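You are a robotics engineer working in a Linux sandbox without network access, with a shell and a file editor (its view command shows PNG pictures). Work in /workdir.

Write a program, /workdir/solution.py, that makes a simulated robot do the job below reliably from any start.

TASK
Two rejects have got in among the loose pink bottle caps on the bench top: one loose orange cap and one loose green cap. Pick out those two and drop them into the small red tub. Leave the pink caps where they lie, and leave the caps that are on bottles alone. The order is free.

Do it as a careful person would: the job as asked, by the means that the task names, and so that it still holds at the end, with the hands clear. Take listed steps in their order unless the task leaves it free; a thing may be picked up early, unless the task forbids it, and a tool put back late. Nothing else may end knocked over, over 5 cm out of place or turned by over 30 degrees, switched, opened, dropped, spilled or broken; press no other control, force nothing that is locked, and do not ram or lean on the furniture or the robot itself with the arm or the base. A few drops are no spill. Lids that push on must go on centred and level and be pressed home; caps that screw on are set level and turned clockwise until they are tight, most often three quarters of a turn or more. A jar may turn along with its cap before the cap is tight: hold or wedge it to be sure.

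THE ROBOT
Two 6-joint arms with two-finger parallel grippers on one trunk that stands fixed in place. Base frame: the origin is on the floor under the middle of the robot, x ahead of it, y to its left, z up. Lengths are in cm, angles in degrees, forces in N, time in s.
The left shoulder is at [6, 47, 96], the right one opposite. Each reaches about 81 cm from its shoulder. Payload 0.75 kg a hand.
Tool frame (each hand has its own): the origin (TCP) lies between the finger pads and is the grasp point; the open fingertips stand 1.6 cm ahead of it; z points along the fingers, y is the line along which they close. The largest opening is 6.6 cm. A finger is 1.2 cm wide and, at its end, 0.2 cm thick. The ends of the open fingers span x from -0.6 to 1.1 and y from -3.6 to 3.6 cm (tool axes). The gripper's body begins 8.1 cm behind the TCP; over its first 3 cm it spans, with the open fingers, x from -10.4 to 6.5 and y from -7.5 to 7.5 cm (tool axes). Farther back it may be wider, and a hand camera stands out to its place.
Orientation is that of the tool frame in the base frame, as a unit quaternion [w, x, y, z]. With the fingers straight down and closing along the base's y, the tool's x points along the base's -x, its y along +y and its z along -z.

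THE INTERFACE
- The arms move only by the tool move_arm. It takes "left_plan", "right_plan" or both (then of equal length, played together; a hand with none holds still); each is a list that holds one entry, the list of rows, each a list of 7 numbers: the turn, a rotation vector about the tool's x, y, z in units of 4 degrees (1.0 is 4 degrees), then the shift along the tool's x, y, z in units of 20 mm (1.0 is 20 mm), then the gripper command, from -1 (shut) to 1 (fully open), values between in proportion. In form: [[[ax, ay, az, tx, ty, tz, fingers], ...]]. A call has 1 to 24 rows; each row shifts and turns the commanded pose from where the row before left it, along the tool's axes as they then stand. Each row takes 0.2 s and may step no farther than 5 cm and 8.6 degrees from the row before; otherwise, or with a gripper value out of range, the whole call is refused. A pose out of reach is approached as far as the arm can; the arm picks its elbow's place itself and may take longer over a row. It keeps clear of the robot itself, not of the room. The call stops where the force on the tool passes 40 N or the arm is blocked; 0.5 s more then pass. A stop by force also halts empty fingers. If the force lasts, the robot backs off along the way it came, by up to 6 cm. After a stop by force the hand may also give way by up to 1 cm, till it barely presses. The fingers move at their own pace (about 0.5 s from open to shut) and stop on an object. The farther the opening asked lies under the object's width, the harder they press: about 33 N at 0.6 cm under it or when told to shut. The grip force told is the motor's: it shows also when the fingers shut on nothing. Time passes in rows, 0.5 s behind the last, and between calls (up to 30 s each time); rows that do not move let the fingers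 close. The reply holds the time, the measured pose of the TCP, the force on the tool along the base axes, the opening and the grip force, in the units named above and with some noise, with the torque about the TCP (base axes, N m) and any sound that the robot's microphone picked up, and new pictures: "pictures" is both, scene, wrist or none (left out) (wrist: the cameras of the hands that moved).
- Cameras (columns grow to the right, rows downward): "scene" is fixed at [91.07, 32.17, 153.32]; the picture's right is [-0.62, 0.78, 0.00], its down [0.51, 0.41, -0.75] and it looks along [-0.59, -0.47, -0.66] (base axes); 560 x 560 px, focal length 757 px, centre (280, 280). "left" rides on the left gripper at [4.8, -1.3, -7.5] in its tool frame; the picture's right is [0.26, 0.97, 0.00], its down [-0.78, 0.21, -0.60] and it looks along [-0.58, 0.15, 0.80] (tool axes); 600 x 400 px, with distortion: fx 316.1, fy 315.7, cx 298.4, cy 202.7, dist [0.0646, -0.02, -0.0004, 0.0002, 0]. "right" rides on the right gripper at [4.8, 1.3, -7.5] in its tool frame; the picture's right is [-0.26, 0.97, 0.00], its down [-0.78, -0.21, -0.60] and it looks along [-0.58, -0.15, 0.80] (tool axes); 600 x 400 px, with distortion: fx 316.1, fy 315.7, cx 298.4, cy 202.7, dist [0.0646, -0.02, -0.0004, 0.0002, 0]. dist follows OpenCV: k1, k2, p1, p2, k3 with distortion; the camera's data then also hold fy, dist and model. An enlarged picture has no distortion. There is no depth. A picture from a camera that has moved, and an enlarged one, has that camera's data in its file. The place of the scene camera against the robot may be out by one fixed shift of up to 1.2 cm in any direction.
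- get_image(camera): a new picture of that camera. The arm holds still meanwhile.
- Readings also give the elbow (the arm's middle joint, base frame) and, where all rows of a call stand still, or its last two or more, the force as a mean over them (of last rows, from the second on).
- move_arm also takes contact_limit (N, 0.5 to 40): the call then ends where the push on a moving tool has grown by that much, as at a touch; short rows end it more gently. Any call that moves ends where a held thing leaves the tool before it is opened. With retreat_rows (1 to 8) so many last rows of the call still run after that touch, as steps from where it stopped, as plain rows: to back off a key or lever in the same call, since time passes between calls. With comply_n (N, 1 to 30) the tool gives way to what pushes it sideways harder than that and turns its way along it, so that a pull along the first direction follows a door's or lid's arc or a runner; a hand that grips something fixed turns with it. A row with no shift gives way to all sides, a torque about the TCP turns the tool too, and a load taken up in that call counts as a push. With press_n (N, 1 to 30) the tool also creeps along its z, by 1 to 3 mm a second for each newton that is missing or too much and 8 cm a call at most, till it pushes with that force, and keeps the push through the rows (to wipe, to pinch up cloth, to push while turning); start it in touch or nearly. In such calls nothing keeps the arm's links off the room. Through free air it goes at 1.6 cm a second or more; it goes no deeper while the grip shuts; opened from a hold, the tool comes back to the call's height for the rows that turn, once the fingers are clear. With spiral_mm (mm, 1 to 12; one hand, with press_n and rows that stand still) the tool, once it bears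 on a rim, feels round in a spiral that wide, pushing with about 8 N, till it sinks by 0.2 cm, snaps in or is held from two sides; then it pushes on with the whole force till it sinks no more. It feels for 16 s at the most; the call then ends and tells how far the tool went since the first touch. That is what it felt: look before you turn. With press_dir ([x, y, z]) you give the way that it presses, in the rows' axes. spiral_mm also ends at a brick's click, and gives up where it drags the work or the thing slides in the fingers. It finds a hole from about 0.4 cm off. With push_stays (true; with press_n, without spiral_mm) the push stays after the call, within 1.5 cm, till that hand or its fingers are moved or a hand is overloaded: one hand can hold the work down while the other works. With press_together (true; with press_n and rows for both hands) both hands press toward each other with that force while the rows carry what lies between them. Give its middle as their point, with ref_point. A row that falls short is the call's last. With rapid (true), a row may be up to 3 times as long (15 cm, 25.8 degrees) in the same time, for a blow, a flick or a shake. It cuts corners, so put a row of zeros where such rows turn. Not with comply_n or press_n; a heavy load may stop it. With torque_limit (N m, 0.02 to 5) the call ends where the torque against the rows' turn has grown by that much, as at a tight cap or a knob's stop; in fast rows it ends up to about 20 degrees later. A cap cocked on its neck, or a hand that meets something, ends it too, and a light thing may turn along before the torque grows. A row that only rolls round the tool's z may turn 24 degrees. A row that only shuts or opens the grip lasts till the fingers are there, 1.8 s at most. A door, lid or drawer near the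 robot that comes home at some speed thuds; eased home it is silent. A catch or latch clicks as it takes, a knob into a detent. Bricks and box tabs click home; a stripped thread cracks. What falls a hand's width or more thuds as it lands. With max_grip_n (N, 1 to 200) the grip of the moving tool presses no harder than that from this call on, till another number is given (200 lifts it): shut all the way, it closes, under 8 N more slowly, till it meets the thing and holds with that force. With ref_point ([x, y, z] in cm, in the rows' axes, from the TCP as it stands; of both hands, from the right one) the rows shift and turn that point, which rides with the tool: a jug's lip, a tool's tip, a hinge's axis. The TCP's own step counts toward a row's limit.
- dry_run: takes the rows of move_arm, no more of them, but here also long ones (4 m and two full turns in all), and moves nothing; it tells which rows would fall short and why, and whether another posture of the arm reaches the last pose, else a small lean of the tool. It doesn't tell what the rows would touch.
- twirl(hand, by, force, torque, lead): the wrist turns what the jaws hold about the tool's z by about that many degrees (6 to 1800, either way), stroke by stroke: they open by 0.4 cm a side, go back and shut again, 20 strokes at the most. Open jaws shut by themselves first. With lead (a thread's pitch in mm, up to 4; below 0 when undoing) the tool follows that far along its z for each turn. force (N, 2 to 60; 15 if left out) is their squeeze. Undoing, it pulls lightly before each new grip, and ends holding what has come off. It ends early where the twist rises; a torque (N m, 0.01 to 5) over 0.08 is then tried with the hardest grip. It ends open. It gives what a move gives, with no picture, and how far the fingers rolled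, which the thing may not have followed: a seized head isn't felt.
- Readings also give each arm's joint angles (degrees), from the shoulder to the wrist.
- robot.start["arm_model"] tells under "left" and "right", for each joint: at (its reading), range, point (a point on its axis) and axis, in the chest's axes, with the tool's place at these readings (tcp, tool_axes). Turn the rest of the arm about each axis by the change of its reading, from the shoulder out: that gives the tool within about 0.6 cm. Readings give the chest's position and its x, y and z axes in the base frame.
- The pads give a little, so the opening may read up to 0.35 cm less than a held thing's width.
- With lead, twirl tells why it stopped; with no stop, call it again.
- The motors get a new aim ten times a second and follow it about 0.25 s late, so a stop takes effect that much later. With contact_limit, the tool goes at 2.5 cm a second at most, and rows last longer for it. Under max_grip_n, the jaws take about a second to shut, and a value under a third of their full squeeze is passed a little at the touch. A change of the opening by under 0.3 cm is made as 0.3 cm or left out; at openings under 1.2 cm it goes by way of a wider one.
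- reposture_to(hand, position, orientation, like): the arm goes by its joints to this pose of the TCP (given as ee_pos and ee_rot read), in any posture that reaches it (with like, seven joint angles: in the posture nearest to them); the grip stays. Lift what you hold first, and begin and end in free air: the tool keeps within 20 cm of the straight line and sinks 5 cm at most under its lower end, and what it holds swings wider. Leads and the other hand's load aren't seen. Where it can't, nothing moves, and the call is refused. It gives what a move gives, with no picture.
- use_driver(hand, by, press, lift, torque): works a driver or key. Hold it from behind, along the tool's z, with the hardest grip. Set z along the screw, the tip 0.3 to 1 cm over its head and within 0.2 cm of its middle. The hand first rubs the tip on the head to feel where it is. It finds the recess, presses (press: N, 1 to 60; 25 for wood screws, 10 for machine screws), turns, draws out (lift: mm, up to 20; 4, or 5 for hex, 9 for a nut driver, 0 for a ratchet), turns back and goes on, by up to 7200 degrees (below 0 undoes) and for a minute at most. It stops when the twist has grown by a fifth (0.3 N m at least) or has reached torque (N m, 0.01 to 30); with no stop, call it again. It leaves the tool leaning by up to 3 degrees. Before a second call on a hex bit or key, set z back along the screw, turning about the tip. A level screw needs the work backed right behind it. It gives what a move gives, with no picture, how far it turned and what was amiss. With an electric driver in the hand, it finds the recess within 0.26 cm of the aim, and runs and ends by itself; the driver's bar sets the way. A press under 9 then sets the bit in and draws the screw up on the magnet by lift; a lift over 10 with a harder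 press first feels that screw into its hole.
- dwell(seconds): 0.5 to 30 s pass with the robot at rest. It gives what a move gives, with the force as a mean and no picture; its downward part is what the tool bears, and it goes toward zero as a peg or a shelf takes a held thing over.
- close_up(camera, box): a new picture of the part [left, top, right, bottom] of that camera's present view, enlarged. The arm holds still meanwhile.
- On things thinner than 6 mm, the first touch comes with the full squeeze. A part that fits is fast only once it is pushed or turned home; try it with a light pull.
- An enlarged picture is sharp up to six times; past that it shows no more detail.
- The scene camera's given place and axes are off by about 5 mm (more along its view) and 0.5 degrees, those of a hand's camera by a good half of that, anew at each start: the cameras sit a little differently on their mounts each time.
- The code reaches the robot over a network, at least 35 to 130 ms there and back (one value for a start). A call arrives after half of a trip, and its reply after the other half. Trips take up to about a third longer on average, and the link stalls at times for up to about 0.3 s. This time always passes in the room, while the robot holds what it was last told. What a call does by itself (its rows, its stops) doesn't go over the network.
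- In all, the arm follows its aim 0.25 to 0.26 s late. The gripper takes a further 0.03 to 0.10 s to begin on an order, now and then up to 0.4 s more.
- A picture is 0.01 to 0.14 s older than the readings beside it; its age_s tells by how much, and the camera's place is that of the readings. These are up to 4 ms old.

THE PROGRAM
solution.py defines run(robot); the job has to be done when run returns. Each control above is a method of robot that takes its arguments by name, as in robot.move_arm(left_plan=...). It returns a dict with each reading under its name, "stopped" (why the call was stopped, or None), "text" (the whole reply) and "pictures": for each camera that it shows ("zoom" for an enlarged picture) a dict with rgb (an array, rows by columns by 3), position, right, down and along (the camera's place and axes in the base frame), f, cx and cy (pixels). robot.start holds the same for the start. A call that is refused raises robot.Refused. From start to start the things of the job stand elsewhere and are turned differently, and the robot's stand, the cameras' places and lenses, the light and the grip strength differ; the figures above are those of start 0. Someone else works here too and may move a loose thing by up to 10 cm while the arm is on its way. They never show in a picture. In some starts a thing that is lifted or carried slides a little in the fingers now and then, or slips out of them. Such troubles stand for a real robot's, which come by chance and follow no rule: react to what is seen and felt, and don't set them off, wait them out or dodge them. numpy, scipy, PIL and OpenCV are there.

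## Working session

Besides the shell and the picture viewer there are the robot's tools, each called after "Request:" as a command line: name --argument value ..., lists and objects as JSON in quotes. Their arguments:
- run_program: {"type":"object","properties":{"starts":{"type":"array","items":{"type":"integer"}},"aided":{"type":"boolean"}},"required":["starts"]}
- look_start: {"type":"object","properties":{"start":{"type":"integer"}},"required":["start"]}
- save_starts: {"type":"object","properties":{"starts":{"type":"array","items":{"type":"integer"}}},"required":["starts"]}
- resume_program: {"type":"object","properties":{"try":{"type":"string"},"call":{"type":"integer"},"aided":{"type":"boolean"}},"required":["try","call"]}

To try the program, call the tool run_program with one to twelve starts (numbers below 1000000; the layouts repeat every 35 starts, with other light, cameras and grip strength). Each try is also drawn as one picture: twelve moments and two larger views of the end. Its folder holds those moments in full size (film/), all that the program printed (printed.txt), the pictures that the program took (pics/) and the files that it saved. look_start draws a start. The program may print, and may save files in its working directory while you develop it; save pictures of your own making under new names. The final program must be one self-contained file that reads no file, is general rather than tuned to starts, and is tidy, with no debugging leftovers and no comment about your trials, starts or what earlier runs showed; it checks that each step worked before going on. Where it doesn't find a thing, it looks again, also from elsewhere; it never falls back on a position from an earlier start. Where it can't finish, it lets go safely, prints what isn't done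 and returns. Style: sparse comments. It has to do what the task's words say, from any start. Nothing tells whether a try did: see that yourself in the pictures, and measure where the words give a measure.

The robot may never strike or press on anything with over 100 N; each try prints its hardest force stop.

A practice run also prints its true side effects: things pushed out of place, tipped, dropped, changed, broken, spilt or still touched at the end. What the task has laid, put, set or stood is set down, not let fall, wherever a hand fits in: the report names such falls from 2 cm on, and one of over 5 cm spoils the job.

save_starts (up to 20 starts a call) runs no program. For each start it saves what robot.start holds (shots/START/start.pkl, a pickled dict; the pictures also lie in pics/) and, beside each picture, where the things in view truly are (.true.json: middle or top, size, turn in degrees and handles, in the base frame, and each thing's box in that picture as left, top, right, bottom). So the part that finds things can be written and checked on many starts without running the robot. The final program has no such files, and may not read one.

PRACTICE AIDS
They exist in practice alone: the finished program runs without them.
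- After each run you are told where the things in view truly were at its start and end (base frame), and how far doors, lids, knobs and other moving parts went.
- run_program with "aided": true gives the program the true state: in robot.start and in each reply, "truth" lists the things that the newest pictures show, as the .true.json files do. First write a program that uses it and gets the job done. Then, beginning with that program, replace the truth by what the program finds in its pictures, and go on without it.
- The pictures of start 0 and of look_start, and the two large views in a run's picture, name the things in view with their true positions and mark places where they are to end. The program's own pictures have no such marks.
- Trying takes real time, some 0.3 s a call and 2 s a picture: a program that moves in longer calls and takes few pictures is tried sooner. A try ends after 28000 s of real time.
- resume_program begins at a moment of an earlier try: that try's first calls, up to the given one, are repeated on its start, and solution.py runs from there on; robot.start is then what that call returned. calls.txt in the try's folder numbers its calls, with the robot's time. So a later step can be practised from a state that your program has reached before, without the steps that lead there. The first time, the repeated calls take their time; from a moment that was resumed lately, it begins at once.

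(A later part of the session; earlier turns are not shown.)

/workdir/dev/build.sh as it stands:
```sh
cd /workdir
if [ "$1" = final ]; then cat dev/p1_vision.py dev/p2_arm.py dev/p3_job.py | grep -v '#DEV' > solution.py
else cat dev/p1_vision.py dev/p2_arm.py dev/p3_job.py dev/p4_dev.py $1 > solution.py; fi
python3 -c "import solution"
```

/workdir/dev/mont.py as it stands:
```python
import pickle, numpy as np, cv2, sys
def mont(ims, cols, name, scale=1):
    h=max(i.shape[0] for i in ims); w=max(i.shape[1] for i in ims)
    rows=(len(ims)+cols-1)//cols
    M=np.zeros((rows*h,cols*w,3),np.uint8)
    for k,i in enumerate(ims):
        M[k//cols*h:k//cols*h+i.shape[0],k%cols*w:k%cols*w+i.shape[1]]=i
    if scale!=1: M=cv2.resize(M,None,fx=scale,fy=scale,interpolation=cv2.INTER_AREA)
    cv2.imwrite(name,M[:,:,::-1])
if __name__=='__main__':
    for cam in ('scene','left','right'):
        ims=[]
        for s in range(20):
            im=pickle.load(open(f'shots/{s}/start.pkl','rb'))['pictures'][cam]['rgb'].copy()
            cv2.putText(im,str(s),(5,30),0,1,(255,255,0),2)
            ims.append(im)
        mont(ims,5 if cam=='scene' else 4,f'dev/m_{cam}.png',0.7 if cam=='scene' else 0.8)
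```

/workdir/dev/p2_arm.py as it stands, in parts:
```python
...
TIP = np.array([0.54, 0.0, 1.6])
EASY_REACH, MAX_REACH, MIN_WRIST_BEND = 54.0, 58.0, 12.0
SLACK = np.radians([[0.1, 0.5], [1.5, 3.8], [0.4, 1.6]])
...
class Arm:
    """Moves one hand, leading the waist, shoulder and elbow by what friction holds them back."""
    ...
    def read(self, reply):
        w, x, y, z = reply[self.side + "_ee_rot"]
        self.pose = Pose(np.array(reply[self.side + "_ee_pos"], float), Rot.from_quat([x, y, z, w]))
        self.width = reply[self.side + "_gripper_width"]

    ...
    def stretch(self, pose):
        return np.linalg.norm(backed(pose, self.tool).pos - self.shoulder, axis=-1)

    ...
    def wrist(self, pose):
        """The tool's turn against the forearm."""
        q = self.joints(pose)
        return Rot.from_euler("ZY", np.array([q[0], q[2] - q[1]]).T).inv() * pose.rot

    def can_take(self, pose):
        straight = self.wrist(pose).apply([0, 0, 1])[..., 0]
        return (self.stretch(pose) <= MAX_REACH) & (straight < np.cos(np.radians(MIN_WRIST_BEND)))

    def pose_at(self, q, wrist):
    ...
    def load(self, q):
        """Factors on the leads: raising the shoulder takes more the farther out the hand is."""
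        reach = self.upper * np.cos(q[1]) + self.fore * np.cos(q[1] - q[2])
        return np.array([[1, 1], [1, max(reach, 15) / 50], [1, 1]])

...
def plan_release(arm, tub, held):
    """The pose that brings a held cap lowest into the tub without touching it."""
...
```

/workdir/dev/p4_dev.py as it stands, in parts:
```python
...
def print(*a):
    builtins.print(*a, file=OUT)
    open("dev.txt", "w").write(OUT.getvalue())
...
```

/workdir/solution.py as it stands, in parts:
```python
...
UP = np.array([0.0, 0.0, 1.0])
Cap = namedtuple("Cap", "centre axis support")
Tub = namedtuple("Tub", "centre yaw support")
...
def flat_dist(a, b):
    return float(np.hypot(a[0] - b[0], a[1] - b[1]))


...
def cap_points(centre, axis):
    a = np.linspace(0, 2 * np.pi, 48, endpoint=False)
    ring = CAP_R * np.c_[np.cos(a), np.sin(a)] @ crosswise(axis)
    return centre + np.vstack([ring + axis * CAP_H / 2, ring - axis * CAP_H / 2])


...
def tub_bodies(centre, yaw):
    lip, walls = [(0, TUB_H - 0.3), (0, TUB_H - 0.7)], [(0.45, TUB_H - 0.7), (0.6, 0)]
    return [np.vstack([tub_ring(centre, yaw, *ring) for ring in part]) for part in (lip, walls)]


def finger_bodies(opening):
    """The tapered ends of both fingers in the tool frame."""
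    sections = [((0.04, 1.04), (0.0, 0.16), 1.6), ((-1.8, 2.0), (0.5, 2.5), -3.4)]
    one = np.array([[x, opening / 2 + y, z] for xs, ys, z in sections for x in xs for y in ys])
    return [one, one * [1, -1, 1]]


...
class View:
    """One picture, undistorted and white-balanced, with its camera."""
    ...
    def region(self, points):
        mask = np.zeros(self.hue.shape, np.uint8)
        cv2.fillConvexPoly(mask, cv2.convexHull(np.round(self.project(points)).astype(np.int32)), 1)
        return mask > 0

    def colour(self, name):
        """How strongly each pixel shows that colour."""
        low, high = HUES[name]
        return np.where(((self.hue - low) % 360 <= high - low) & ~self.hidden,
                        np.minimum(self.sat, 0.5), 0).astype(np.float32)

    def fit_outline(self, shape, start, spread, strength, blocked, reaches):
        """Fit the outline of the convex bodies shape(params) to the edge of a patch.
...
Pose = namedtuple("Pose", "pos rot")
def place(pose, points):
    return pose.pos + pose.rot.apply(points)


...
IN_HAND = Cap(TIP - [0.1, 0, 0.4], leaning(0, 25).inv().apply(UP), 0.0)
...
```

View /workdir/dev/a.png

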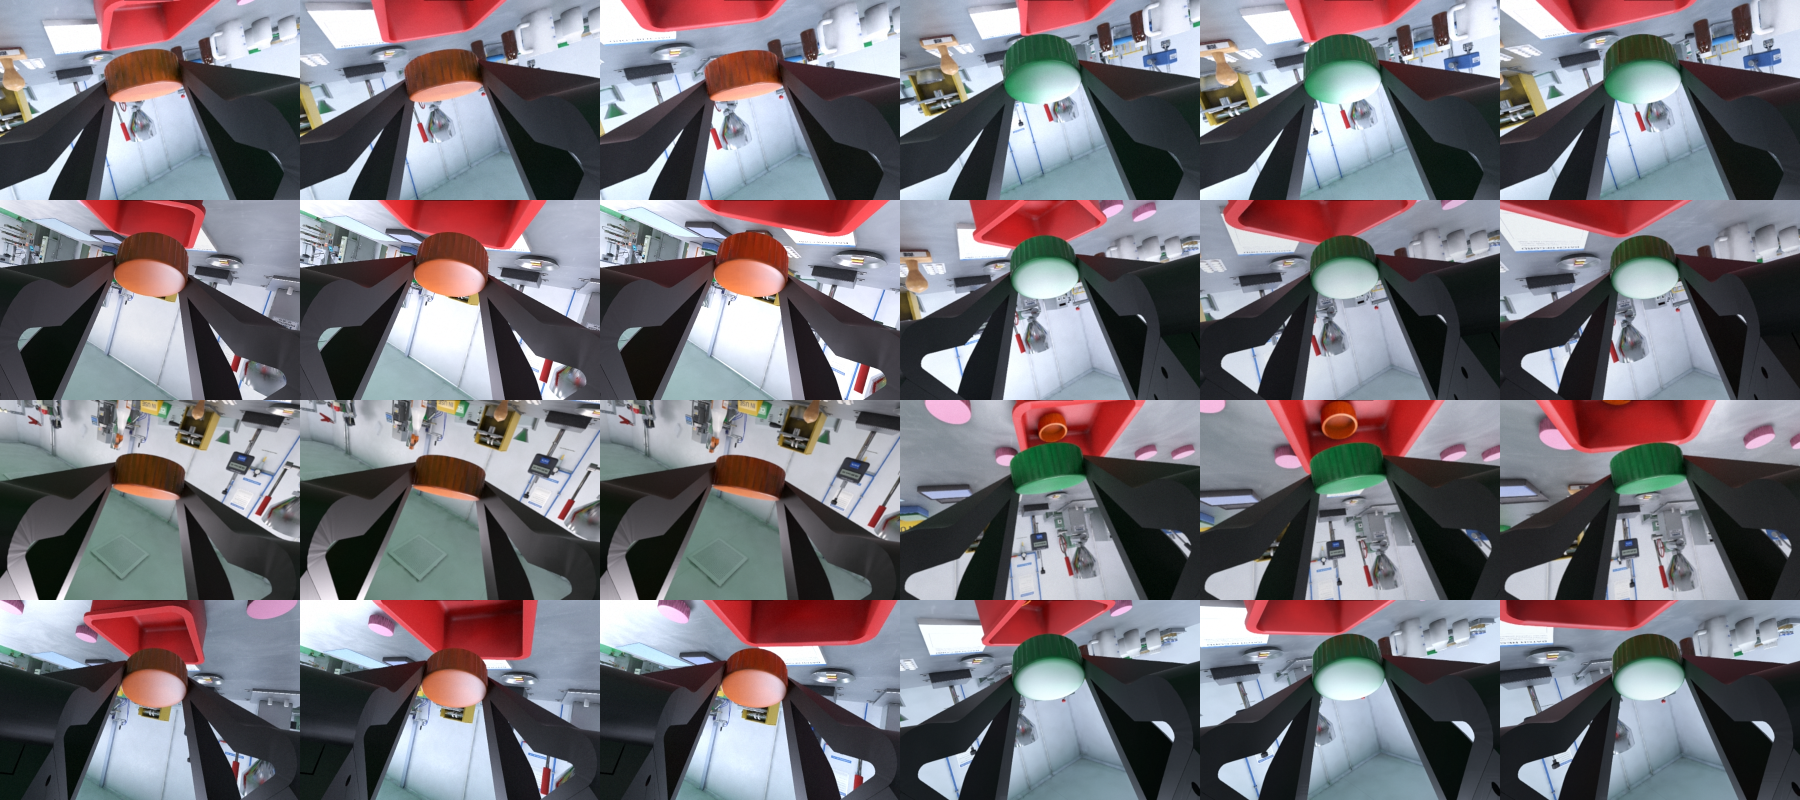

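```bash
cd /workdir && python3 - <<'E'
import pickle,json,numpy as np
np.set_printoptions(precision=2,suppress=True)
st=pickle.load(open('shots/0/start.pkl','rb'))
m=st['arm_model']['left']
for k,v in m.items(): print(k,np.array(v))
for s in list(range(20))+list(range(35,55)):
    st=pickle.load(open(f'shots/{s}/start.pkl','rb'))
    T=json.load(open(f'shots/{s}/pics/000_scene.true.json'))['things']
    sh=[np.array(st['chest position'])+np.array(st['arm_model'][a]['point'][1])@np.array(st['chest axes']) for a in ('left','right')]
    d=lambda t:[round(float(np.hypot(*(np.array(t['centre'])-x)[:2])),1) for x in sh]
    print(s,sh[0],'tub',T[1]['centre'][:2],d(T[1]),'o',T[0]['centre'][:2],d(T[0]),'g',T[2]['centre'][:2],d(T[2]))
E
for s in 83 6 2 0; do echo $s; dev/lg 009_start$s 250 | grep -E "HELD|release" | sed -E 's/shift.*c2/c2/'; ls runs/009_start$s/pics | grep scene.png | tr '\n' ' '; done
```

```text
at [ 60.25  18.26   0.    52.56  -0.18 109.96  60.22]
range [[-175.  175.]
 [-104.   70.]
 [   0.    0.]
 [   2.  178.]
 [-175.  175.]
 [-105.  126.]
 [-175.  175.]]
point [[ 6.   47.   -4.8 ]
 [ 6.   47.    0.  ]
 [ 6.   47.    0.  ]
 [13.47 33.93 26.62]
 [22.84 17.53 33.2 ]
 [27.53  9.33 36.48]
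 [27.48  9.47 26.01]]
axis [[ 0.    0.   -1.  ]
 [ 0.87  0.5   0.  ]
 [ 0.    0.    0.  ]
 [ 0.87  0.5   0.  ]
 [-0.47  0.82 -0.33]
 [ 0.87  0.5   0.  ]
 [ 0.   -0.01  1.  ]]
slides [False False False False False False False]
tcp [27.45  9.59 16.51]
tool_axes [[-1.   -0.    0.  ]
 [-0.    1.    0.01]
 [-0.    0.01 -1.  ]]
0 [ 6.   47.   96.01] tub [65.1, -3.6] [77.8, 73.3] o [49.2, 7.4] [58.6, 69.5] g [50.4, -8.9] [71.4, 58.5]
1 [ 6.01 47.   96.01] tub [58.3, -6.3] [74.7, 66.3] o [57.1, 10.0] [63.1, 76.5] g [51.6, -20.4] [81.4, 52.8]
2 [ 6.01 47.   96.01] tub [60.1, -10.0] [78.6, 65.5] o [64.1, 12.5] [67.6, 83.2] g [68.5, -22.9] [93.8, 67.0]
3 [ 6.   46.98 96.01] tub [47.8, 0.0] [62.9, 62.9] o [53.4, 12.8] [58.4, 76.3] g [47.7, -14.0] [73.9, 53.2]
4 [ 6.01 47.   96.  ] tub [58.1, -3.4] [72.5, 67.9] o [46.9, 14.1] [52.5, 73.5] g [55.2, -14.5] [78.8, 59.0]
5 [ 6.01 46.99 96.01] tub [58.4, 2.2] [68.9, 71.9] o [53.5, 15.2] [57.1, 78.3] g [47.3, -13.1] [72.9, 53.4]
6 [ 6.   46.98 96.  ] tub [58.0, -11.3] [78.1, 63.1] o [54.1, 1.9] [65.9, 68.6] g [44.8, -22.2] [79.3, 46.1]
7 [ 6.01 47.   96.01] tub [54.8, 1.5] [66.7, 68.8] o [44.3, 15.9] [49.3, 73.6] g [45.7, -11.1] [70.4, 53.5]
8 [ 6.   47.   96.01] tub [50.6, -0.1] [64.9, 64.7] o [49.1, 11.7] [55.7, 72.8] g [45.5, -18.7] [76.7, 48.6]
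9 [ 6.   46.99 95.99] tub [60.3, -1.6] [72.9, 70.8] o [49.2, 20.5] [50.7, 80.2] g [49.9, -16.3] [77.0, 53.6]
10 [ 6.01 47.   96.  ] tub [56.0, -0.9] [69.2, 68.0] o [52.6, 16.5] [55.7, 78.8] g [44.6, -4.9] [64.7, 57.1]
11 [ 6.01 47.01 96.01] tub [61.3, 1.4] [71.7, 73.5] o [58.1, 14.4] [61.5, 80.5] g [50.1, -22.5] [82.3, 50.5]
12 [ 5.99 47.   96.01] tub [59.5, 1.5] [70.2, 72.2] o [46.2, 12.0] [53.3, 71.4] g [56.0, -11.1] [76.7, 61.6]
13 [ 6.02 47.01 95.99] tub [55.3, -12.0] [76.9, 60.5] o [53.2, 3.5] [64.2, 69.1] g [46.3, -24.7] [82.2, 46.1]
14 [ 5.99 47.   95.98] tub [50.8, -7.6] [70.6, 59.7] o [45.9, 4.0] [58.7, 64.8] g [63.2, -14.1] [83.7, 66.0]
15 [ 6.01 47.   96.01] tub [62.2, -6.5] [77.6, 69.3] o [51.7, 6.0] [61.4, 70.0] g [49.8, -14.8] [75.7, 54.4]
16 [ 6.   47.01 96.01] tub [57.5, 1.3] [68.9, 70.6] o [57.0, 13.9] [60.8, 79.4] g [55.6, -23.1] [85.9, 55.1]
17 [ 6.   47.01 96.  ] tub [62.0, -2.7] [74.9, 71.4] o [55.1, 9.0] [62.1, 74.5] g [65.4, -15.0] [85.9, 67.5]
18 [ 6.   46.99 96.01] tub [59.7, -1.5] [72.4, 70.4] o [47.7, -0.8] [63.4, 62.3] g [53.9, -16.4] [79.5, 56.9]
19 [ 6.01 46.99 96.  ] tub [53.6, -9.2] [73.6, 60.8] o [45.2, 7.2] [55.8, 66.9] g [55.3, -27.4] [89.2, 53.0]
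35 [ 6.01 47.   96.  ] tub [65.1, -3.6] [77.8, 73.3] o [49.2, 7.4] [58.6, 69.5] g [50.4, -8.9] [71.4, 58.5]
36 [ 6.01 47.   95.98] tub [58.3, -6.3] [74.7, 66.3] o [57.1, 10.0] [63.1, 76.5] g [51.6, -20.4] [81.4, 52.8]
37 [ 5.99 46.99 96.01] tub [60.1, -10.0] [78.6, 65.6] o [64.1, 12.5] [67.6, 83.2] g [68.5, -22.9] [93.8, 67.0]
38 [ 6.01 47.   96.01] tub [47.8, 0.0] [62.9, 62.9] o [53.4, 12.8] [58.4, 76.3] g [47.7, -14.0] [73.9, 53.2]
39 [ 6.01 46.99 95.99] tub [58.1, -3.4] [72.5, 67.9] o [46.9, 14.1] [52.5, 73.5] g [55.2, -14.5] [78.7, 59.0]
40 [ 6. 47. 96.] tub [58.4, 2.2] [68.9, 71.9] o [53.5, 15.2] [57.2, 78.3] g [47.3, -13.1] [72.9, 53.4]
41 [ 6.01 47.   95.97] tub [58.0, -11.3] [78.1, 63.1] o [54.1, 1.9] [65.9, 68.6] g [44.8, -22.2] [79.3, 46.0]
42 [ 5.99 47.01 96.  ] tub [54.8, 1.5] [66.7, 68.8] o [44.3, 15.9] [49.4, 73.6] g [45.7, -11.1] [70.4, 53.5]
43 [ 6.02 47.02 96.  ] tub [50.6, -0.1] [64.9, 64.7] o [49.1, 11.7] [55.7, 72.8] g [45.5, -18.7] [76.7, 48.6]
44 [ 6. 47. 96.] tub [60.3, -1.6] [72.9, 70.8] o [49.2, 20.5] [50.7, 80.2] g [49.9, -16.3] [77.0, 53.6]
45 [ 6.01 47.02 96.  ] tub [56.0, -0.9] [69.2, 68.0] o [52.6, 16.5] [55.7, 78.8] g [44.6, -4.9] [64.7, 57.1]
46 [ 6.   46.99 96.  ] tub [61.3, 1.4] [71.7, 73.5] o [58.1, 14.4] [61.5, 80.5] g [50.1, -22.5] [82.3, 50.5]
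47 [ 6.01 47.   95.97] tub [59.5, 1.5] [70.2, 72.2] o [46.2, 12.0] [53.3, 71.4] g [56.0, -11.1] [76.6, 61.5]
48 [ 6.01 47.   96.  ] tub [55.3, -12.0] [76.9, 60.5] o [53.2, 3.5] [64.2, 69.1] g [46.3, -24.7] [82.2, 46.0]
49 [ 6.01 47.   96.  ] tub [50.8, -7.6] [70.6, 59.7] o [45.9, 4.0] [58.7, 64.7] g [63.2, -14.1] [83.7, 66.0]
50 [ 6.01 47.01 96.  ] tub [62.2, -6.5] [77.6, 69.3] o [51.7, 6.0] [61.4, 70.0] g [49.8, -14.8] [75.7, 54.4]
51 [ 5.99 47.01 96.  ] tub [57.5, 1.3] [68.9, 70.6] o [57.0, 13.9] [60.8, 79.4] g [55.6, -23.1] [85.9, 55.1]
52 [ 6.02 47.01 96.  ] tub [62.0, -2.7] [74.9, 71.4] o [55.1, 9.0] [62.1, 74.5] g [65.4, -15.0] [85.9, 67.5]
53 [ 6.03 47.   96.01] tub [59.7, -1.5] [72.3, 70.4] o [47.7, -0.8] [63.4, 62.2] g [53.9, -16.4] [79.4, 56.8]
54 [ 6. 47. 96.] tub [53.6, -9.2] [73.6, 60.8] o [45.2, 7.2] [55.9, 66.9] g [55.3, -27.4] [89.3, 53.1]
83
 release plan turn 0 tilt 80 fall 5.9 d 54.2 clear 1.0 margin 1.6 dist 76.9
 release plan turn 20 tilt 35 fall 3.4 d 54.5 clear 1.0 margin 1.9 dist 62.0
 HELD left at [53.52 3.7 98.44] c2-pred [0. 0. 0.] sup 0.00 true-arm [-0.12 -0.5 0.46] relerr [-0.07 0.11 0.12]
 release plan turn 0 tilt 80 fall 6.0 d 54.2 clear 1.0 margin 1.9 dist 76.4
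 HELD left at [ 54.68 -10.19 100.6 ] c2-pred [-0.67 -0.23 -0. ] sup 0.28 true-arm [-0.88 0.29 -0.9 ] relerr [-0.79 0.97 -1.24]
 release plan turn 0 tilt 80 fall 6.0 d 54.1 clear 0.9 margin 1.9 dist 76.4
 release plan turn 0 tilt 80 fall 5.9 d 54.3 clear 0.9 margin 1.6 dist 76.9
 release plan turn 20 tilt 35 fall 3.4 d 54.5 clear 1.0 margin 1.9 dist 62.0
 HELD right at [ 46.15 -24.65 98.9 ] c2-pred [1.13 0.46 0. ] sup 0.24 true-arm [ 0.05 -0.05 0.2 ] relerr [-0.67 -0.7 0.02]
 release plan turn 10 tilt 25 fall 2.7 d 54.9 clear 0.9 margin 2.0 dist 59.5
 HELD right at [ 55.8 -11.78 99.65] c2-pred [-0.38 -0.43 -0. ] sup 0.93 true-arm [ 0. -0.02 0.15] relerr [-0.68 -0.59 -0.03]
 release plan turn 10 tilt 25 fall 2.7 d 54.9 clear 0.9 margin 2.0 dist 59.6
 HELD right at [ 55.72 -11.73 90.78] c2-pred [-0.39 -0.26 -0. ] sup 0.29 true-arm [ 0.08 -0.07 0.12] relerr [-0.61 -0.6 -0.06]
000_scene.png 004_scene.png 022_scene.png 024_scene.png 027_scene.png 031_scene.png 034_scene.png 050_scene.png 051_scene.png 068_scene.png 070_scene.png 073_scene.png 076_scene.png 079_scene.png 082_scene.png 088_scene.png 6
 release plan turn 10 tilt 80 fall 5.9 d 57.7 clear 0.8 margin 1.8 dist 79.4
 release plan turn 10 tilt 40 fall 4.2 d 54.1 clear 0.9 margin 2.6 dist 64.3
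 HELD left at [54.82 3.28 98.75] c2-pred [ 0.25 0.25 -0. ] sup 0.93 true-arm [-0.32 -1.18 -0.05] relerr [-0.04 0.23 -0.12]
 release plan turn 10 tilt 80 fall 6.1 d 55.6 clear 1.0 margin 1.5 dist 77.2
 HELD left at [ 57.33 -8.71 101.4 ] c2-pred [-1.73 -0.94 -0. ] sup 0.76 true-arm [-2.13 -2.49 0. ] relerr [-1.85 -1.1 -0.06]
 release plan turn 10 tilt 80 fall 6.1 d 55.6 clear 1.0 margin 1.5 dist 77.3
 HELD left at [57.2 -8.78 95.84] c2-pred [0. 0. 0.] sup 0.00 true-arm [-2.3 -2.62 -0.04] relerr [-2.04 -1.21 -0.11]
 release plan turn 10 tilt 80 fall 5.9 d 57.7 clear 0.8 margin 1.8 dist 79.4
 release plan turn 10 tilt 40 fall 4.2 d 54.1 clear 0.9 margin 2.6 dist 64.3
 HELD right at [ 45.04 -22.15 99.79] c2-pred [-1.33 -0.27 0. ] sup 0.17 true-arm [-0.14 0.15 0.41] relerr [-0.32 -0.11 -0.02]
 release plan turn 0 tilt 40 fall 4.3 d 52.9 clear 1.0 margin 2.1 dist 62.8
 HELD right at [ 59.11 -10.71 99.24] c2-pred [-0.21 -0.33 -0. ] sup 0.51 true-arm [ 0.09 -0.29 0.76] relerr [-0.08 -0.56 0.33]
 release plan turn 0 tilt 40 fall 4.3 d 53.0 clear 1.0 margin 2.1 dist 62.8
 HELD right at [ 59.02 -10.64 93.06] c2-pred [-0.21 -0.58 -0. ] sup 0.64 true-arm [ 0.18 -0.36 0.74] relerr [-0.02 -0.65 0.31]
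000_scene.png 003_scene.png 021_scene.png 023_scene.png 026_scene.png 029_scene.png 032_scene.png 035_scene.png 041_scene.png 042_scene.png 060_scene.png 062_scene.png 065_scene.png 068_scene.png 071_scene.png 074_scene.png 080_scene.png 2
 release plan turn -10 tilt 80 fall 6.9 d 56.5 clear 1.0 margin 1.9 dist 78.2
 release plan turn 0 tilt 45 fall 4.5 d 53.8 clear 1.0 margin 2.1 dist 65.3
 HELD left at [64.49 12.9 98.68] c2-pred [-0.11 0.09 0. ] sup 1.00 true-arm [-0.19 -0.4 0.32] relerr [-0.16 -0.16 -0.13]
 release plan turn 10 tilt 80 fall 6.8 d 56.7 clear 0.8 margin 1.6 dist 78.4
 HELD left at [ 59.22 -8.71 101.44] c2-pred [-0.53 -0.24 -0. ] sup 0.82 true-arm [-0.72 -0.59 0.36] relerr [-0.67 -0.34 -0.09]
 release plan turn 10 tilt 80 fall 6.8 d 56.7 clear 0.8 margin 1.6 dist 78.4
 HELD left at [59.15 -8.76 95.98] c2-pred [-1.12 -0.81 -0. ] sup 0.48 true-arm [-0.75 -0.64 0.42] relerr [-0.64 -0.46 -0.03]
 release plan turn -10 tilt 80 fall 6.9 d 56.5 clear 1.0 margin 1.9 dist 78.2
 release plan turn -10 tilt 50 fall 4.4 d 52.5 clear 0.9 margin 2.1 dist 65.2
 HELD right at [ 68.86 -23.08 99.85] c2-pred [ 0.08 -0.04 0. ] sup 0.82 true-arm [-0.06 0.18 0.25] relerr [-0.39 -0.48 -0.09]
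 release plan turn -10 tilt 40 fall 4.5 d 54.7 clear 0.9 margin 2.7 dist 64.9
 HELD right at [ 60.62 -10.05 99.43] c2-pred [-0.57 -0.43 0. ] sup 0.56 true-arm [-0.02 0.25 0.17] relerr [-0.39 -0.44 -0.17]
 release plan turn -10 tilt 40 fall 4.5 d 54.7 clear 0.9 margin 2.7 dist 64.8
 HELD right at [ 60.47 -10.04 93.07] c2-pred [-0.58 -0.25 -0. ] sup 0.56 true-arm [-0.07 0.34 0.13] relerr [-0.44 -0.34 -0.21]
000_scene.png 004_scene.png 022_scene.png 024_scene.png 027_scene.png 030_scene.png 033_scene.png 036_scene.png 042_scene.png 047_scene.png 068_scene.png 070_scene.png 073_scene.png 076_scene.png 079_scene.png 082_scene.png 088_scene.png 0
 release plan turn 10 tilt 80 fall 6.4 d 55.7 clear 0.9 margin 1.8 dist 77.4
 release plan turn 0 tilt 60 fall 5.2 d 54.7 clear 1.0 margin 2.9 dist 71.9
 HELD right at [49.13 8.12 98.93] c2-pred [-0.1 0.12 -0. ] sup 1.00 true-arm [-0.13 -0.42 0.77] relerr [-0.46 -0.17 -0.04]
 release plan turn 0 tilt 60 fall 5.7 d 54.9 clear 0.9 margin 2.5 dist 73.2
 HELD right at [63.93 -3.9 99.04] c2-pred [ 0.13 -0.25 0. ] sup 0.88 true-arm [ 0.07 -0.8 0.76] relerr [-0.28 -0.6 -0.05]
 release plan turn 0 tilt 60 fall 5.7 d 54.8 clear 0.9 margin 2.5 dist 73.2
 HELD right at [63.85 -3.87 94.12] c2-pred [ 0.09 -0.41 -0. ] sup 0.30 true-arm [ 0.15 -0.83 0.68] relerr [-0.2 -0.62 -0.13]
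 release plan turn 10 tilt 80 fall 6.4 d 55.7 clear 0.9 margin 1.8 dist 77.4
 release plan turn 0 tilt 60 fall 5.2 d 54.7 clear 1.0 margin 2.9 dist 71.9
 HELD right at [50.33 -8.91 99.01] c2-pred [-0.76 -0.76 0. ] sup 0.19 true-arm [-0.13 0.01 0.69] relerr [-0.41 -0.32 0.05]
 release plan turn -10 tilt 65 fall 5.1 d 53.5 clear 1.1 margin 2.2 dist 72.9
 HELD right at [63.72 -4.84 98.87] c2-pred [ 0.01 -0.94 -0. ] sup 0.79 true-arm [-0.02 -0.86 0.43] relerr [-0.31 -1.21 -0.22]
 release plan turn -10 tilt 65 fall 5.1 d 53.5 clear 1.1 margin 2.2 dist 72.9
 HELD right at [63.73 -5. 94.49] c2-pred [ 0.34 -0.87 -0. ] sup 0.79 true-arm [-0.03 -0.9 0.41] relerr [-0.33 -1.25 -0.23]
000_scene.png 004_scene.png 022_scene.png 024_scene.png 027_scene.png 030_scene.png 033_scene.png 036_scene.png 042_scene.png 043_scene.png 061_scene.png 063_scene.png 066_scene.png 069_scene.png 072_scene.png 075_scene.png 081_scene.png 
```

```bash
cd /workdir && cat > dev/t_hand_tub.py <<'E'
import sys,pickle,glob
sys.path.insert(0,'/workdir'); sys.path.insert(0,'/workdir/dev')
import solution as S
from solution import *
from builtins import print
from mont import mont
np.set_printoptions(precision=1,suppress=True)
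rng=np.random.default_rng(0)
for f in sorted(glob.glob('runs/009*/tub.pkl')):
    for L in pickle.load(open(f,'rb')):
        pose=Pose(L['pos'],Rot.from_quat(L['quat'])); held=Cap(*L['held']); tub=Tub(*L['tub'])
        v=View(L['pic'],2.0); v.pos=v.pos+pose.rot.apply(L['mount'])
        for body in finger_bodies(L['width'])+[cap_points(held.centre,held.axis)]: v.hidden|=v.region(place(pose,body))
        v.hidden=cv2.dilate(v.hidden.astype(np.uint8),np.ones((9,9)))>0
        at=place(pose,held.centre); T=L['truth']
        t=min(T,key=lambda t:np.linalg.norm(t['centre']-at)); cup=[t for t in T if t['name']=='cup'][0]
        ideal=np.array(cup['centre'])-[0,0,3]-(t['centre']-at)
        red=np.maximum(v.colour('red')-0.2,0); robot=(v.value<95)&(v.sat<0.2)
        o=f"{f[9:16]} back {L['back']:2d} tilt {np.degrees(np.arccos(-pose.rot.apply(UP)[2])):.0f} prior {tub.centre-ideal}"
        for lift,d in ((0.1,0),(0.5,0),(0.1,3)):
            a=rng.uniform(0,6.3)
            p,s=v.fit_outline(lambda p:tub_bodies(p[:3],p[3]),[*(tub.centre+[d*np.cos(a),d*np.sin(a),0]),tub.yaw],[4,4,lift,0.05],red,robot,(3,1.5,1,0.5,0.3))
            o+=f" | {p[:3]-ideal} {np.degrees(p[3]-tub.yaw):.0f} s{s:.2f}"
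        print(o)
E
python3 dev/t_hand_tub.py
```

```text
start0/ back 10 tilt 59 prior [-0.2 -0.6 -0.1] | [ 0.2  0.1 -0.1] 0 s0.67 | [ 0.2  0.1 -0.1] 0 s0.67 | [ 0.2  0.1 -0.1] 0 s0.67
start0/ back  5 tilt 60 prior [-0.2 -0.6 -0.1] | [ 0.2 -0.1  0. ] 1 s0.49 | [ 0.2 -0.1  0.1] 1 s0.49 | [ 0.2 -0.1  0. ] 1 s0.49
start0/ back  0 tilt 60 prior [-0.2 -0.5 -0.1] | [-0.2 -0.5 -0.1] 0 s0.00 | [-0.2 -0.5 -0.1] 0 s0.00 | [-3.1 -1.4 -0.1] 0 s0.00
start0/ back 10 tilt 65 prior [-0.4 -1.2 -0.3] | [ 2.1  0.7 -0. ] -2 s0.36 | [0.4 0.1 0.4] 1 s0.43 | [ 2.1  0.7 -0.1] -3 s0.36
start0/ back  5 tilt 65 prior [-0.3 -1.2 -0.3] | [ 1.8  0.1 -0. ] 1 s0.26 | [ 0.3 -0.1  0.3] 1 s0.33 | [-0.6 -4.2 -0.3] 0 s0.00
start0/ back  0 tilt 65 prior [-0.3 -1.2 -0.2] | [-0.3 -1.2 -0.2] 0 s0.00 | [-0.3 -1.2 -0.2] 0 s0.00 | [-3.2 -2.  -0.2] 0 s0.00
start18 back 10 tilt 60 prior [ 0.2  0.7 -0. ] | [ 0.4 -0.1  0.2] -2 s0.40 | [ 0.4 -0.1  0.2] -2 s0.38 | [ 0.4 -0.1  0.2] -2 s0.40
start18 back  5 tilt 60 prior [ 0.2  0.7 -0.1] | [ 0.6 -0.   0.2] -2 s0.36 | [ 0.6 -0.1  0.2] -2 s0.38 | [ 0.6 -0.1  0.2] -2 s0.36
start18 back  0 tilt 60 prior [ 0.2  0.6 -0. ] | [ 0.2  0.6 -0. ] 0 s0.00 | [ 0.2  0.6 -0. ] 0 s0.00 | [1.3 0.1 0. ] -2 s0.27
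start18 back 10 tilt 54 prior [-0.5  0.3  0.1] | [-0.2 -0.3  0.1] 3 s0.59 | [-0.2 -0.3  0.1] 3 s0.59 | [-0.2 -0.3  0.1] 3 s0.59
start18 back  5 tilt 56 prior [-0.4  0.2  0.1] | [-0.1 -0.4  0.3] 3 s0.48 | [-0.1 -0.4  0.3] 3 s0.46 | [-0.1 -0.4  0.3] 3 s0.48
start18 back  0 tilt 55 prior [-0.4  0.2  0.2] | [-0.4  0.2  0.2] 0 s0.00 | [-0.4  0.2  0.2] 0 s0.00 | [-1.5  3.   0.2] 0 s0.00
start2/ back 10 tilt 79 prior [-0.7 -0.6  0.1] | [-0.7 -0.6  0.1] 0 s0.00 | [-0.7 -0.6  0.1] 0 s0.00 | [ 2.1 -1.8  0.1] 0 s0.00
start2/ back  5 tilt 80 prior [-0.7 -0.5 -0. ] | [-0.7 -0.5 -0. ] 0 s0.00 | [-0.7 -0.5 -0. ] 0 s0.00 | [-2.   2.2 -0. ] 0 s0.00
start2/ back  0 tilt 80 prior [-0.6 -0.4 -0.1] | [-0.6 -0.4 -0.1] 0 s0.00 | [-0.6 -0.4 -0.1] 0 s0.00 | [-2.9  1.5 -0.1] 0 s0.00
start2/ back 10 tilt 41 prior [-0.4 -0.4 -0.2] | [-0.4 -0.2  0.2] -1 s0.46 | [-0.5 -0.3  0.3] -2 s0.45 | [-2.4 -0.4  0. ] -1 s0.23
start2/ back  5 tilt 39 prior [-0.4 -0.4 -0.3] | [-0.4 -0.1  0.2] -1 s0.35 | [-0.4 -0.1  0.2] -1 s0.38 | [-0.2 -0.   0.2] -1 s0.33
start2/ back  0 tilt 40 prior [-0.3 -0.4 -0.2] | [-0.3 -0.4 -0.2] 0 s0.00 | [-0.3 -0.4 -0.2] 0 s0.00 | [ 0.3  0.1 -0.2] 0 s0.00
start40 back 10 tilt 50 prior [-0.6 -0.3 -0.2] | [-0.1 -0.2  0.1] 3 s0.56 | [-0.2 -0.1  0.2] 2 s0.59 | [-0.1 -0.2  0.1] 3 s0.56
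start40 back  5 tilt 50 prior [-0.6 -0.4 -0.2] | [-0.4  0.   0.3] 0 s0.51 | [-0.6  0.1  0.4] 0 s0.49 | [-0.4  0.   0.3] 0 s0.51
start40 back  0 tilt 50 prior [-0.5 -0.3 -0.2] | [-0.5 -0.3 -0.2] 0 s0.00 | [-0.5 -0.3 -0.2] 0 s0.00 | [ 0.6  0.  -0.1] 1 s0.21
start40 back 10 tilt 59 prior [-0.5  0.2  0.1] | [-0.3 -0.4  0.2] 3 s0.53 | [-0.3 -0.5  0.2] 3 s0.53 | [-0.3 -0.5  0.2] 3 s0.53
start40 back  5 tilt 61 prior [-0.5  0.2  0.1] | [ 0.3 -0.3  0.1] 1 s0.47 | [ 0.3 -0.3  0.1] 1 s0.47 | [ 0.3 -0.3  0.1] 1 s0.47
start40 back  0 tilt 60 prior [-0.4  0.1  0.1] | [-0.4  0.1  0.1] 0 s0.00 | [-0.4  0.1  0.1] 0 s0.00 | [ 0.6 -0.2  0.1] 0 s0.00
start44 back 10 tilt 60 prior [-0.4  0.7  0. ] | [-0.1 -0.   0.3] -1 s0.47 | [-0.2 -0.   0.3] -1 s0.47 | [-0.1 -0.   0.3] -1 s0.49
start44 back  5 tilt 60 prior [-0.4  0.7  0.1] | [0.6 0.  0.1] -2 s0.41 | [0.1 0.1 0.3] -3 s0.41 | [0.6 0.  0.1] -2 s0.43
start44 back  0 tilt 60 prior [-0.3  0.6  0.1] | [ 0.7 -0.1  0.1] -3 s0.30 | [ 1.1 -0.3 -0. ] -3 s0.34 | [ 0.8 -0.1  0.1] -3 s0.28
start44 back 10 tilt 49 prior [-1.1  0.1  0.4] | [-0.  -0.   0.5] -3 s0.43 | [-0.1 -0.1  0.6] -3 s0.45 | [-0.  -0.   0.5] -3 s0.45
start44 back  5 tilt 51 prior [-1.1  0.1  0.3] | [-0.7  0.   0.2] -2 s0.35 | [-0.7  0.   0.2] -2 s0.35 | [-0.8  0.   0.2] -3 s0.35
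start44 back  0 tilt 50 prior [-1.   0.1  0.3] | [-0.4  0.6  0.2] -2 s0.24 | [-0.4  0.6  0.2] -1 s0.24 | [-1.3 -2.9  0.3] 0 s0.00
start6/ back 10 tilt 80 prior [-1.9 -1.3 -0.1] | [-1.9 -1.3 -0.1] 0 s0.00 | [-1.9 -1.3 -0.1] 0 s0.00 | [ 1.  -1.  -0.1] 0 s0.00
start6/ back  5 tilt 80 prior [-1.9 -1.2 -0.1] | [-1.9 -1.2 -0.1] 0 s0.00 | [-1.9 -1.2 -0.1] 0 s0.00 | [ 1.  -2.  -0.1] 0 s0.00
start6/ back  0 tilt 80 prior [-1.9 -1.1  0.1] | [-1.9 -1.1  0.1] 0 s0.00 | [-1.9 -1.1  0.1] 0 s0.00 | [ 0.5 -3.   0.1] 0 s0.00
start6/ back 10 tilt 39 prior [-0.1 -0.5  0.2] | [-0.5 -0.6  0.4] 4 s0.21 | [-0.4 -0.4  0.7] 3 s0.34 | [-0.4 -0.5  0.4] 4 s0.27
start6/ back  5 tilt 40 prior [-0.1 -0.6  0.3] | [ 0.1 -0.8  0.3] 7 s0.27 | [ 0.3 -0.9 -0.1] 10 s0.37 | [-0.5 -1.5  0.4] 6 s0.28
start6/ back  0 tilt 40 prior [-0.1 -0.6  0.3] | [-0.1 -0.6  0.3] 0 s0.00 | [-0.1 -0.6  0.3] 0 s0.00 | [ 2.6 -1.8  0.3] 0 s0.00
start80 back 10 tilt 54 prior [-0.4 -0.4  0.2] | [-0.4 -0.4  0.5] 7 s0.48 | [-0.4 -0.3  0.6] 6 s0.46 | [-0.4 -0.4  0.5] 8 s0.46
start80 back  5 tilt 55 prior [-0.5 -0.6  0.2] | [-1.8 -0.1  0.5] 2 s0.33 | [-2.3 -0.1  0.7] 2 s0.35 | [-1.8 -0.1  0.5] 1 s0.27
start80 back  0 tilt 55 prior [-0.4 -0.5  0.2] | [-0.4 -0.5  0.2] 0 s0.00 | [-0.4 -0.5  0.2] 0 s0.00 | [-0.4 -0.7  0.2] 1 s0.00
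start80 back 10 tilt 55 prior [ 2.6 -0.  -0.2] | [5.3 2.3 0.2] -9 s0.30 | [-0.8  0.4  1.4] -4 s0.37 | [6.6 2.6 0. ] -8 s0.20
start80 back  5 tilt 55 prior [ 2.6  0.1 -0.2] | [ 1.   0.5 -0.1] -1 s0.00 | [-1.6  0.4  1.1] -1 s0.00 | [ 1.1  0.5 -0.1] -1 s0.00
start80 back  0 tilt 55 prior [ 2.6  0.  -0.2] | [ 2.6  0.  -0.2] 0 s0.00 | [ 2.6  0.  -0.2] 0 s0.00 | [ 1.3  1.  -0.2] -1 s0.00
start83 back 10 tilt 79 prior [-1.8  0.3 -1.4] | [19.4 -9.3 -1.3] 4 s0.44 | [-0.8  0.3  1.5] 5 s0.42 | [19.4 -9.4 -1.3] 4 s0.44
start83 back  5 tilt 80 prior [-1.7  0.2 -1.4] | [-1.7  0.2 -1.4] 0 s0.00 | [-1.7  0.2 -1.4] 0 s0.00 | [-4.6 -0.8 -1.4] 0 s0.00
start83 back  0 tilt 79 prior [-1.   0.8 -1.3] | [-1.   0.8 -1.3] 0 s0.00 | [-1.   0.8 -1.3] 0 s0.00 | [-1.7  3.7 -1.3] 0 s0.00
start83 back 10 tilt 25 prior [-0.6 -0.6  0. ] | [ 0.  -0.3  0.4] -3 s0.73 | [ 0.  -0.3  0.6] -3 s0.81 | [ 0.  -0.3  0.4] -3 s0.73
start83 back  5 tilt 25 prior [-0.7 -0.7 -0. ] | [ 0.1 -0.3  0.1] -2 s0.39 | [-0.  -0.1  0.3] -4 s0.40 | [-3.5 -1.7 -0. ] 0 s0.00
start83 back  0 tilt 25 prior [-0.7 -0.6 -0. ] | [-0.7 -0.6 -0. ] 0 s0.00 | [-0.7 -0.6 -0. ] 0 s0.00 | [ 0.2  0.6 -0. ] -3 s0.26
```

```bash
cd /workdir && python3 - <<'E'
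p='dev/p2_arm.py'; s=open(p).read()
s=s.replace('''        straight = self.wrist(pose).apply([0, 0, 1])[..., 0]
        return (self.stretch(pose) <= MAX_REACH) & (straight < np.cos(np.radians(MIN_WRIST_BEND)))
''','''        """Within reach, and with the wrist bent down so that it cannot flip over."""
        droop = -self.wrist(pose).apply([0, 0, 1])[..., 2]
        return (self.stretch(pose) <= MAX_REACH) & (droop > np.sin(np.radians(MIN_WRIST_BEND)))
''')
s=s.replace("54.0, 58.0, 12.0","54.0, 58.5, 10.0")
open(p,'w').write(s)
E
sh dev/build.sh; cat > /tmp/t.py <<'E'
import sys,pickle,time
sys.path.insert(0,'/workdir')
import solution as S, builtins
from solution import *
S.print=print=builtins.print
class R: start=pickle.load(open('/workdir/shots/0/start.pkl','rb'))
arm=Arm(R,'left'); print(arm.upper,arm.fore,arm.tool)
for d in (66,70,72,74,76,77,78,79,80,81,82):
  for yaw in (0,45):
    h=np.radians(-46)
    tub=Tub(np.array([6+d*np.cos(h),47+d*np.sin(h),88]),h+np.radians(yaw),1)
    t=time.time(); r=plan_release(arm,tub,IN_HAND)
    if r: print('       ',d,yaw,'cost %.1f bend %.0f'%(r.cost,np.degrees(np.arcsin(-arm.wrist(r.pose).apply(UP)[2]))),'off %.1f'%flat_dist(place(r.pose,IN_HAND.centre),tub.centre),'%.2fs'%(time.time()-t))
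    else: print(d,yaw,None)
E
python3 /tmp/t.py | paste - - | sed 's/  */ /g'
```

```text
30.581860636658458 30.00105331484213 19.971852693228033	 release plan turn 0 tilt 40 fall 4.2 d 53.6 clear 0.9 margin 2.5 dist 66.0
 66 0 cost 4.2 bend 37 off 1.0 0.27s	 release plan turn 0 tilt 45 fall 4.5 d 54.0 clear 1.1 margin 2.2 dist 66.0
 66 45 cost 4.5 bend 32 off 1.0 0.27s	 release plan turn 0 tilt 50 fall 4.4 d 53.9 clear 0.9 margin 2.0 dist 70.0
 70 0 cost 4.4 bend 25 off 1.5 0.27s	 release plan turn -10 tilt 55 fall 4.8 d 54.9 clear 1.0 margin 2.5 dist 70.0
 70 45 cost 5.1 bend 22 off 0.5 0.27s	 release plan turn 0 tilt 55 fall 4.8 d 54.5 clear 1.1 margin 2.0 dist 72.0
 72 0 cost 4.9 bend 21 off 1.5 0.26s	 release plan turn 0 tilt 60 fall 5.2 d 54.3 clear 0.9 margin 2.5 dist 72.0
 72 45 cost 5.3 bend 14 off 0.5 0.27s	 release plan turn 0 tilt 60 fall 4.7 d 55.2 clear 0.8 margin 2.0 dist 74.0
 74 0 cost 5.4 bend 15 off 1.5 0.27s	 release plan turn 0 tilt 60 fall 5.2 d 55.8 clear 0.8 margin 2.2 dist 74.0
 74 45 cost 6.2 bend 17 off 1.0 0.27s	 release plan turn 0 tilt 65 fall 5.1 d 56.1 clear 1.0 margin 2.1 dist 76.0
 76 0 cost 6.2 bend 11 off 1.5 0.26s	 release plan turn 0 tilt 65 fall 5.6 d 56.2 clear 1.0 margin 1.8 dist 76.0
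 76 45 cost 6.9 bend 12 off 1.5 0.26s	 release plan turn 0 tilt 65 fall 5.1 d 56.6 clear 0.9 margin 1.6 dist 77.0
 77 0 cost 7.4 bend 12 off 2.0 0.26s	 release plan turn 0 tilt 65 fall 5.6 d 56.7 clear 1.0 margin 1.5 dist 77.0
 77 45 cost 8.2 bend 13 off 2.0 0.27s	 release plan turn 0 tilt 65 fall 5.1 d 57.6 clear 0.9 margin 1.6 dist 78.0
 78 0 cost 9.0 bend 15 off 2.0 0.27s	 release plan turn 0 tilt 65 fall 5.6 d 57.7 clear 1.0 margin 1.5 dist 78.0
 78 45 cost 9.8 bend 16 off 2.0 0.26s	 release plan turn 0 tilt 70 fall 5.5 d 58.2 clear 1.1 margin 2.2 dist 79.0
 79 0 cost 9.9 bend 11 off 1.5 0.26s	 release plan turn 0 tilt 70 fall 5.5 d 58.2 clear 0.9 margin 1.9 dist 79.0
 79 45 cost 10.1 bend 11 off 1.5 0.27s	 release plan turn 0 tilt 70 fall 5.5 d 58.2 clear 1.0 margin 1.2 dist 80.0
 80 0 cost 12.0 bend 11 off 2.5 0.26s	 release plan turn 0 tilt 70 fall 5.5 d 58.2 clear 0.8 margin 1.2 dist 80.0
 80 45 cost 12.4 bend 11 off 2.5 0.27s	81 0 None
81 45 None	82 0 None
82 45 None	
```

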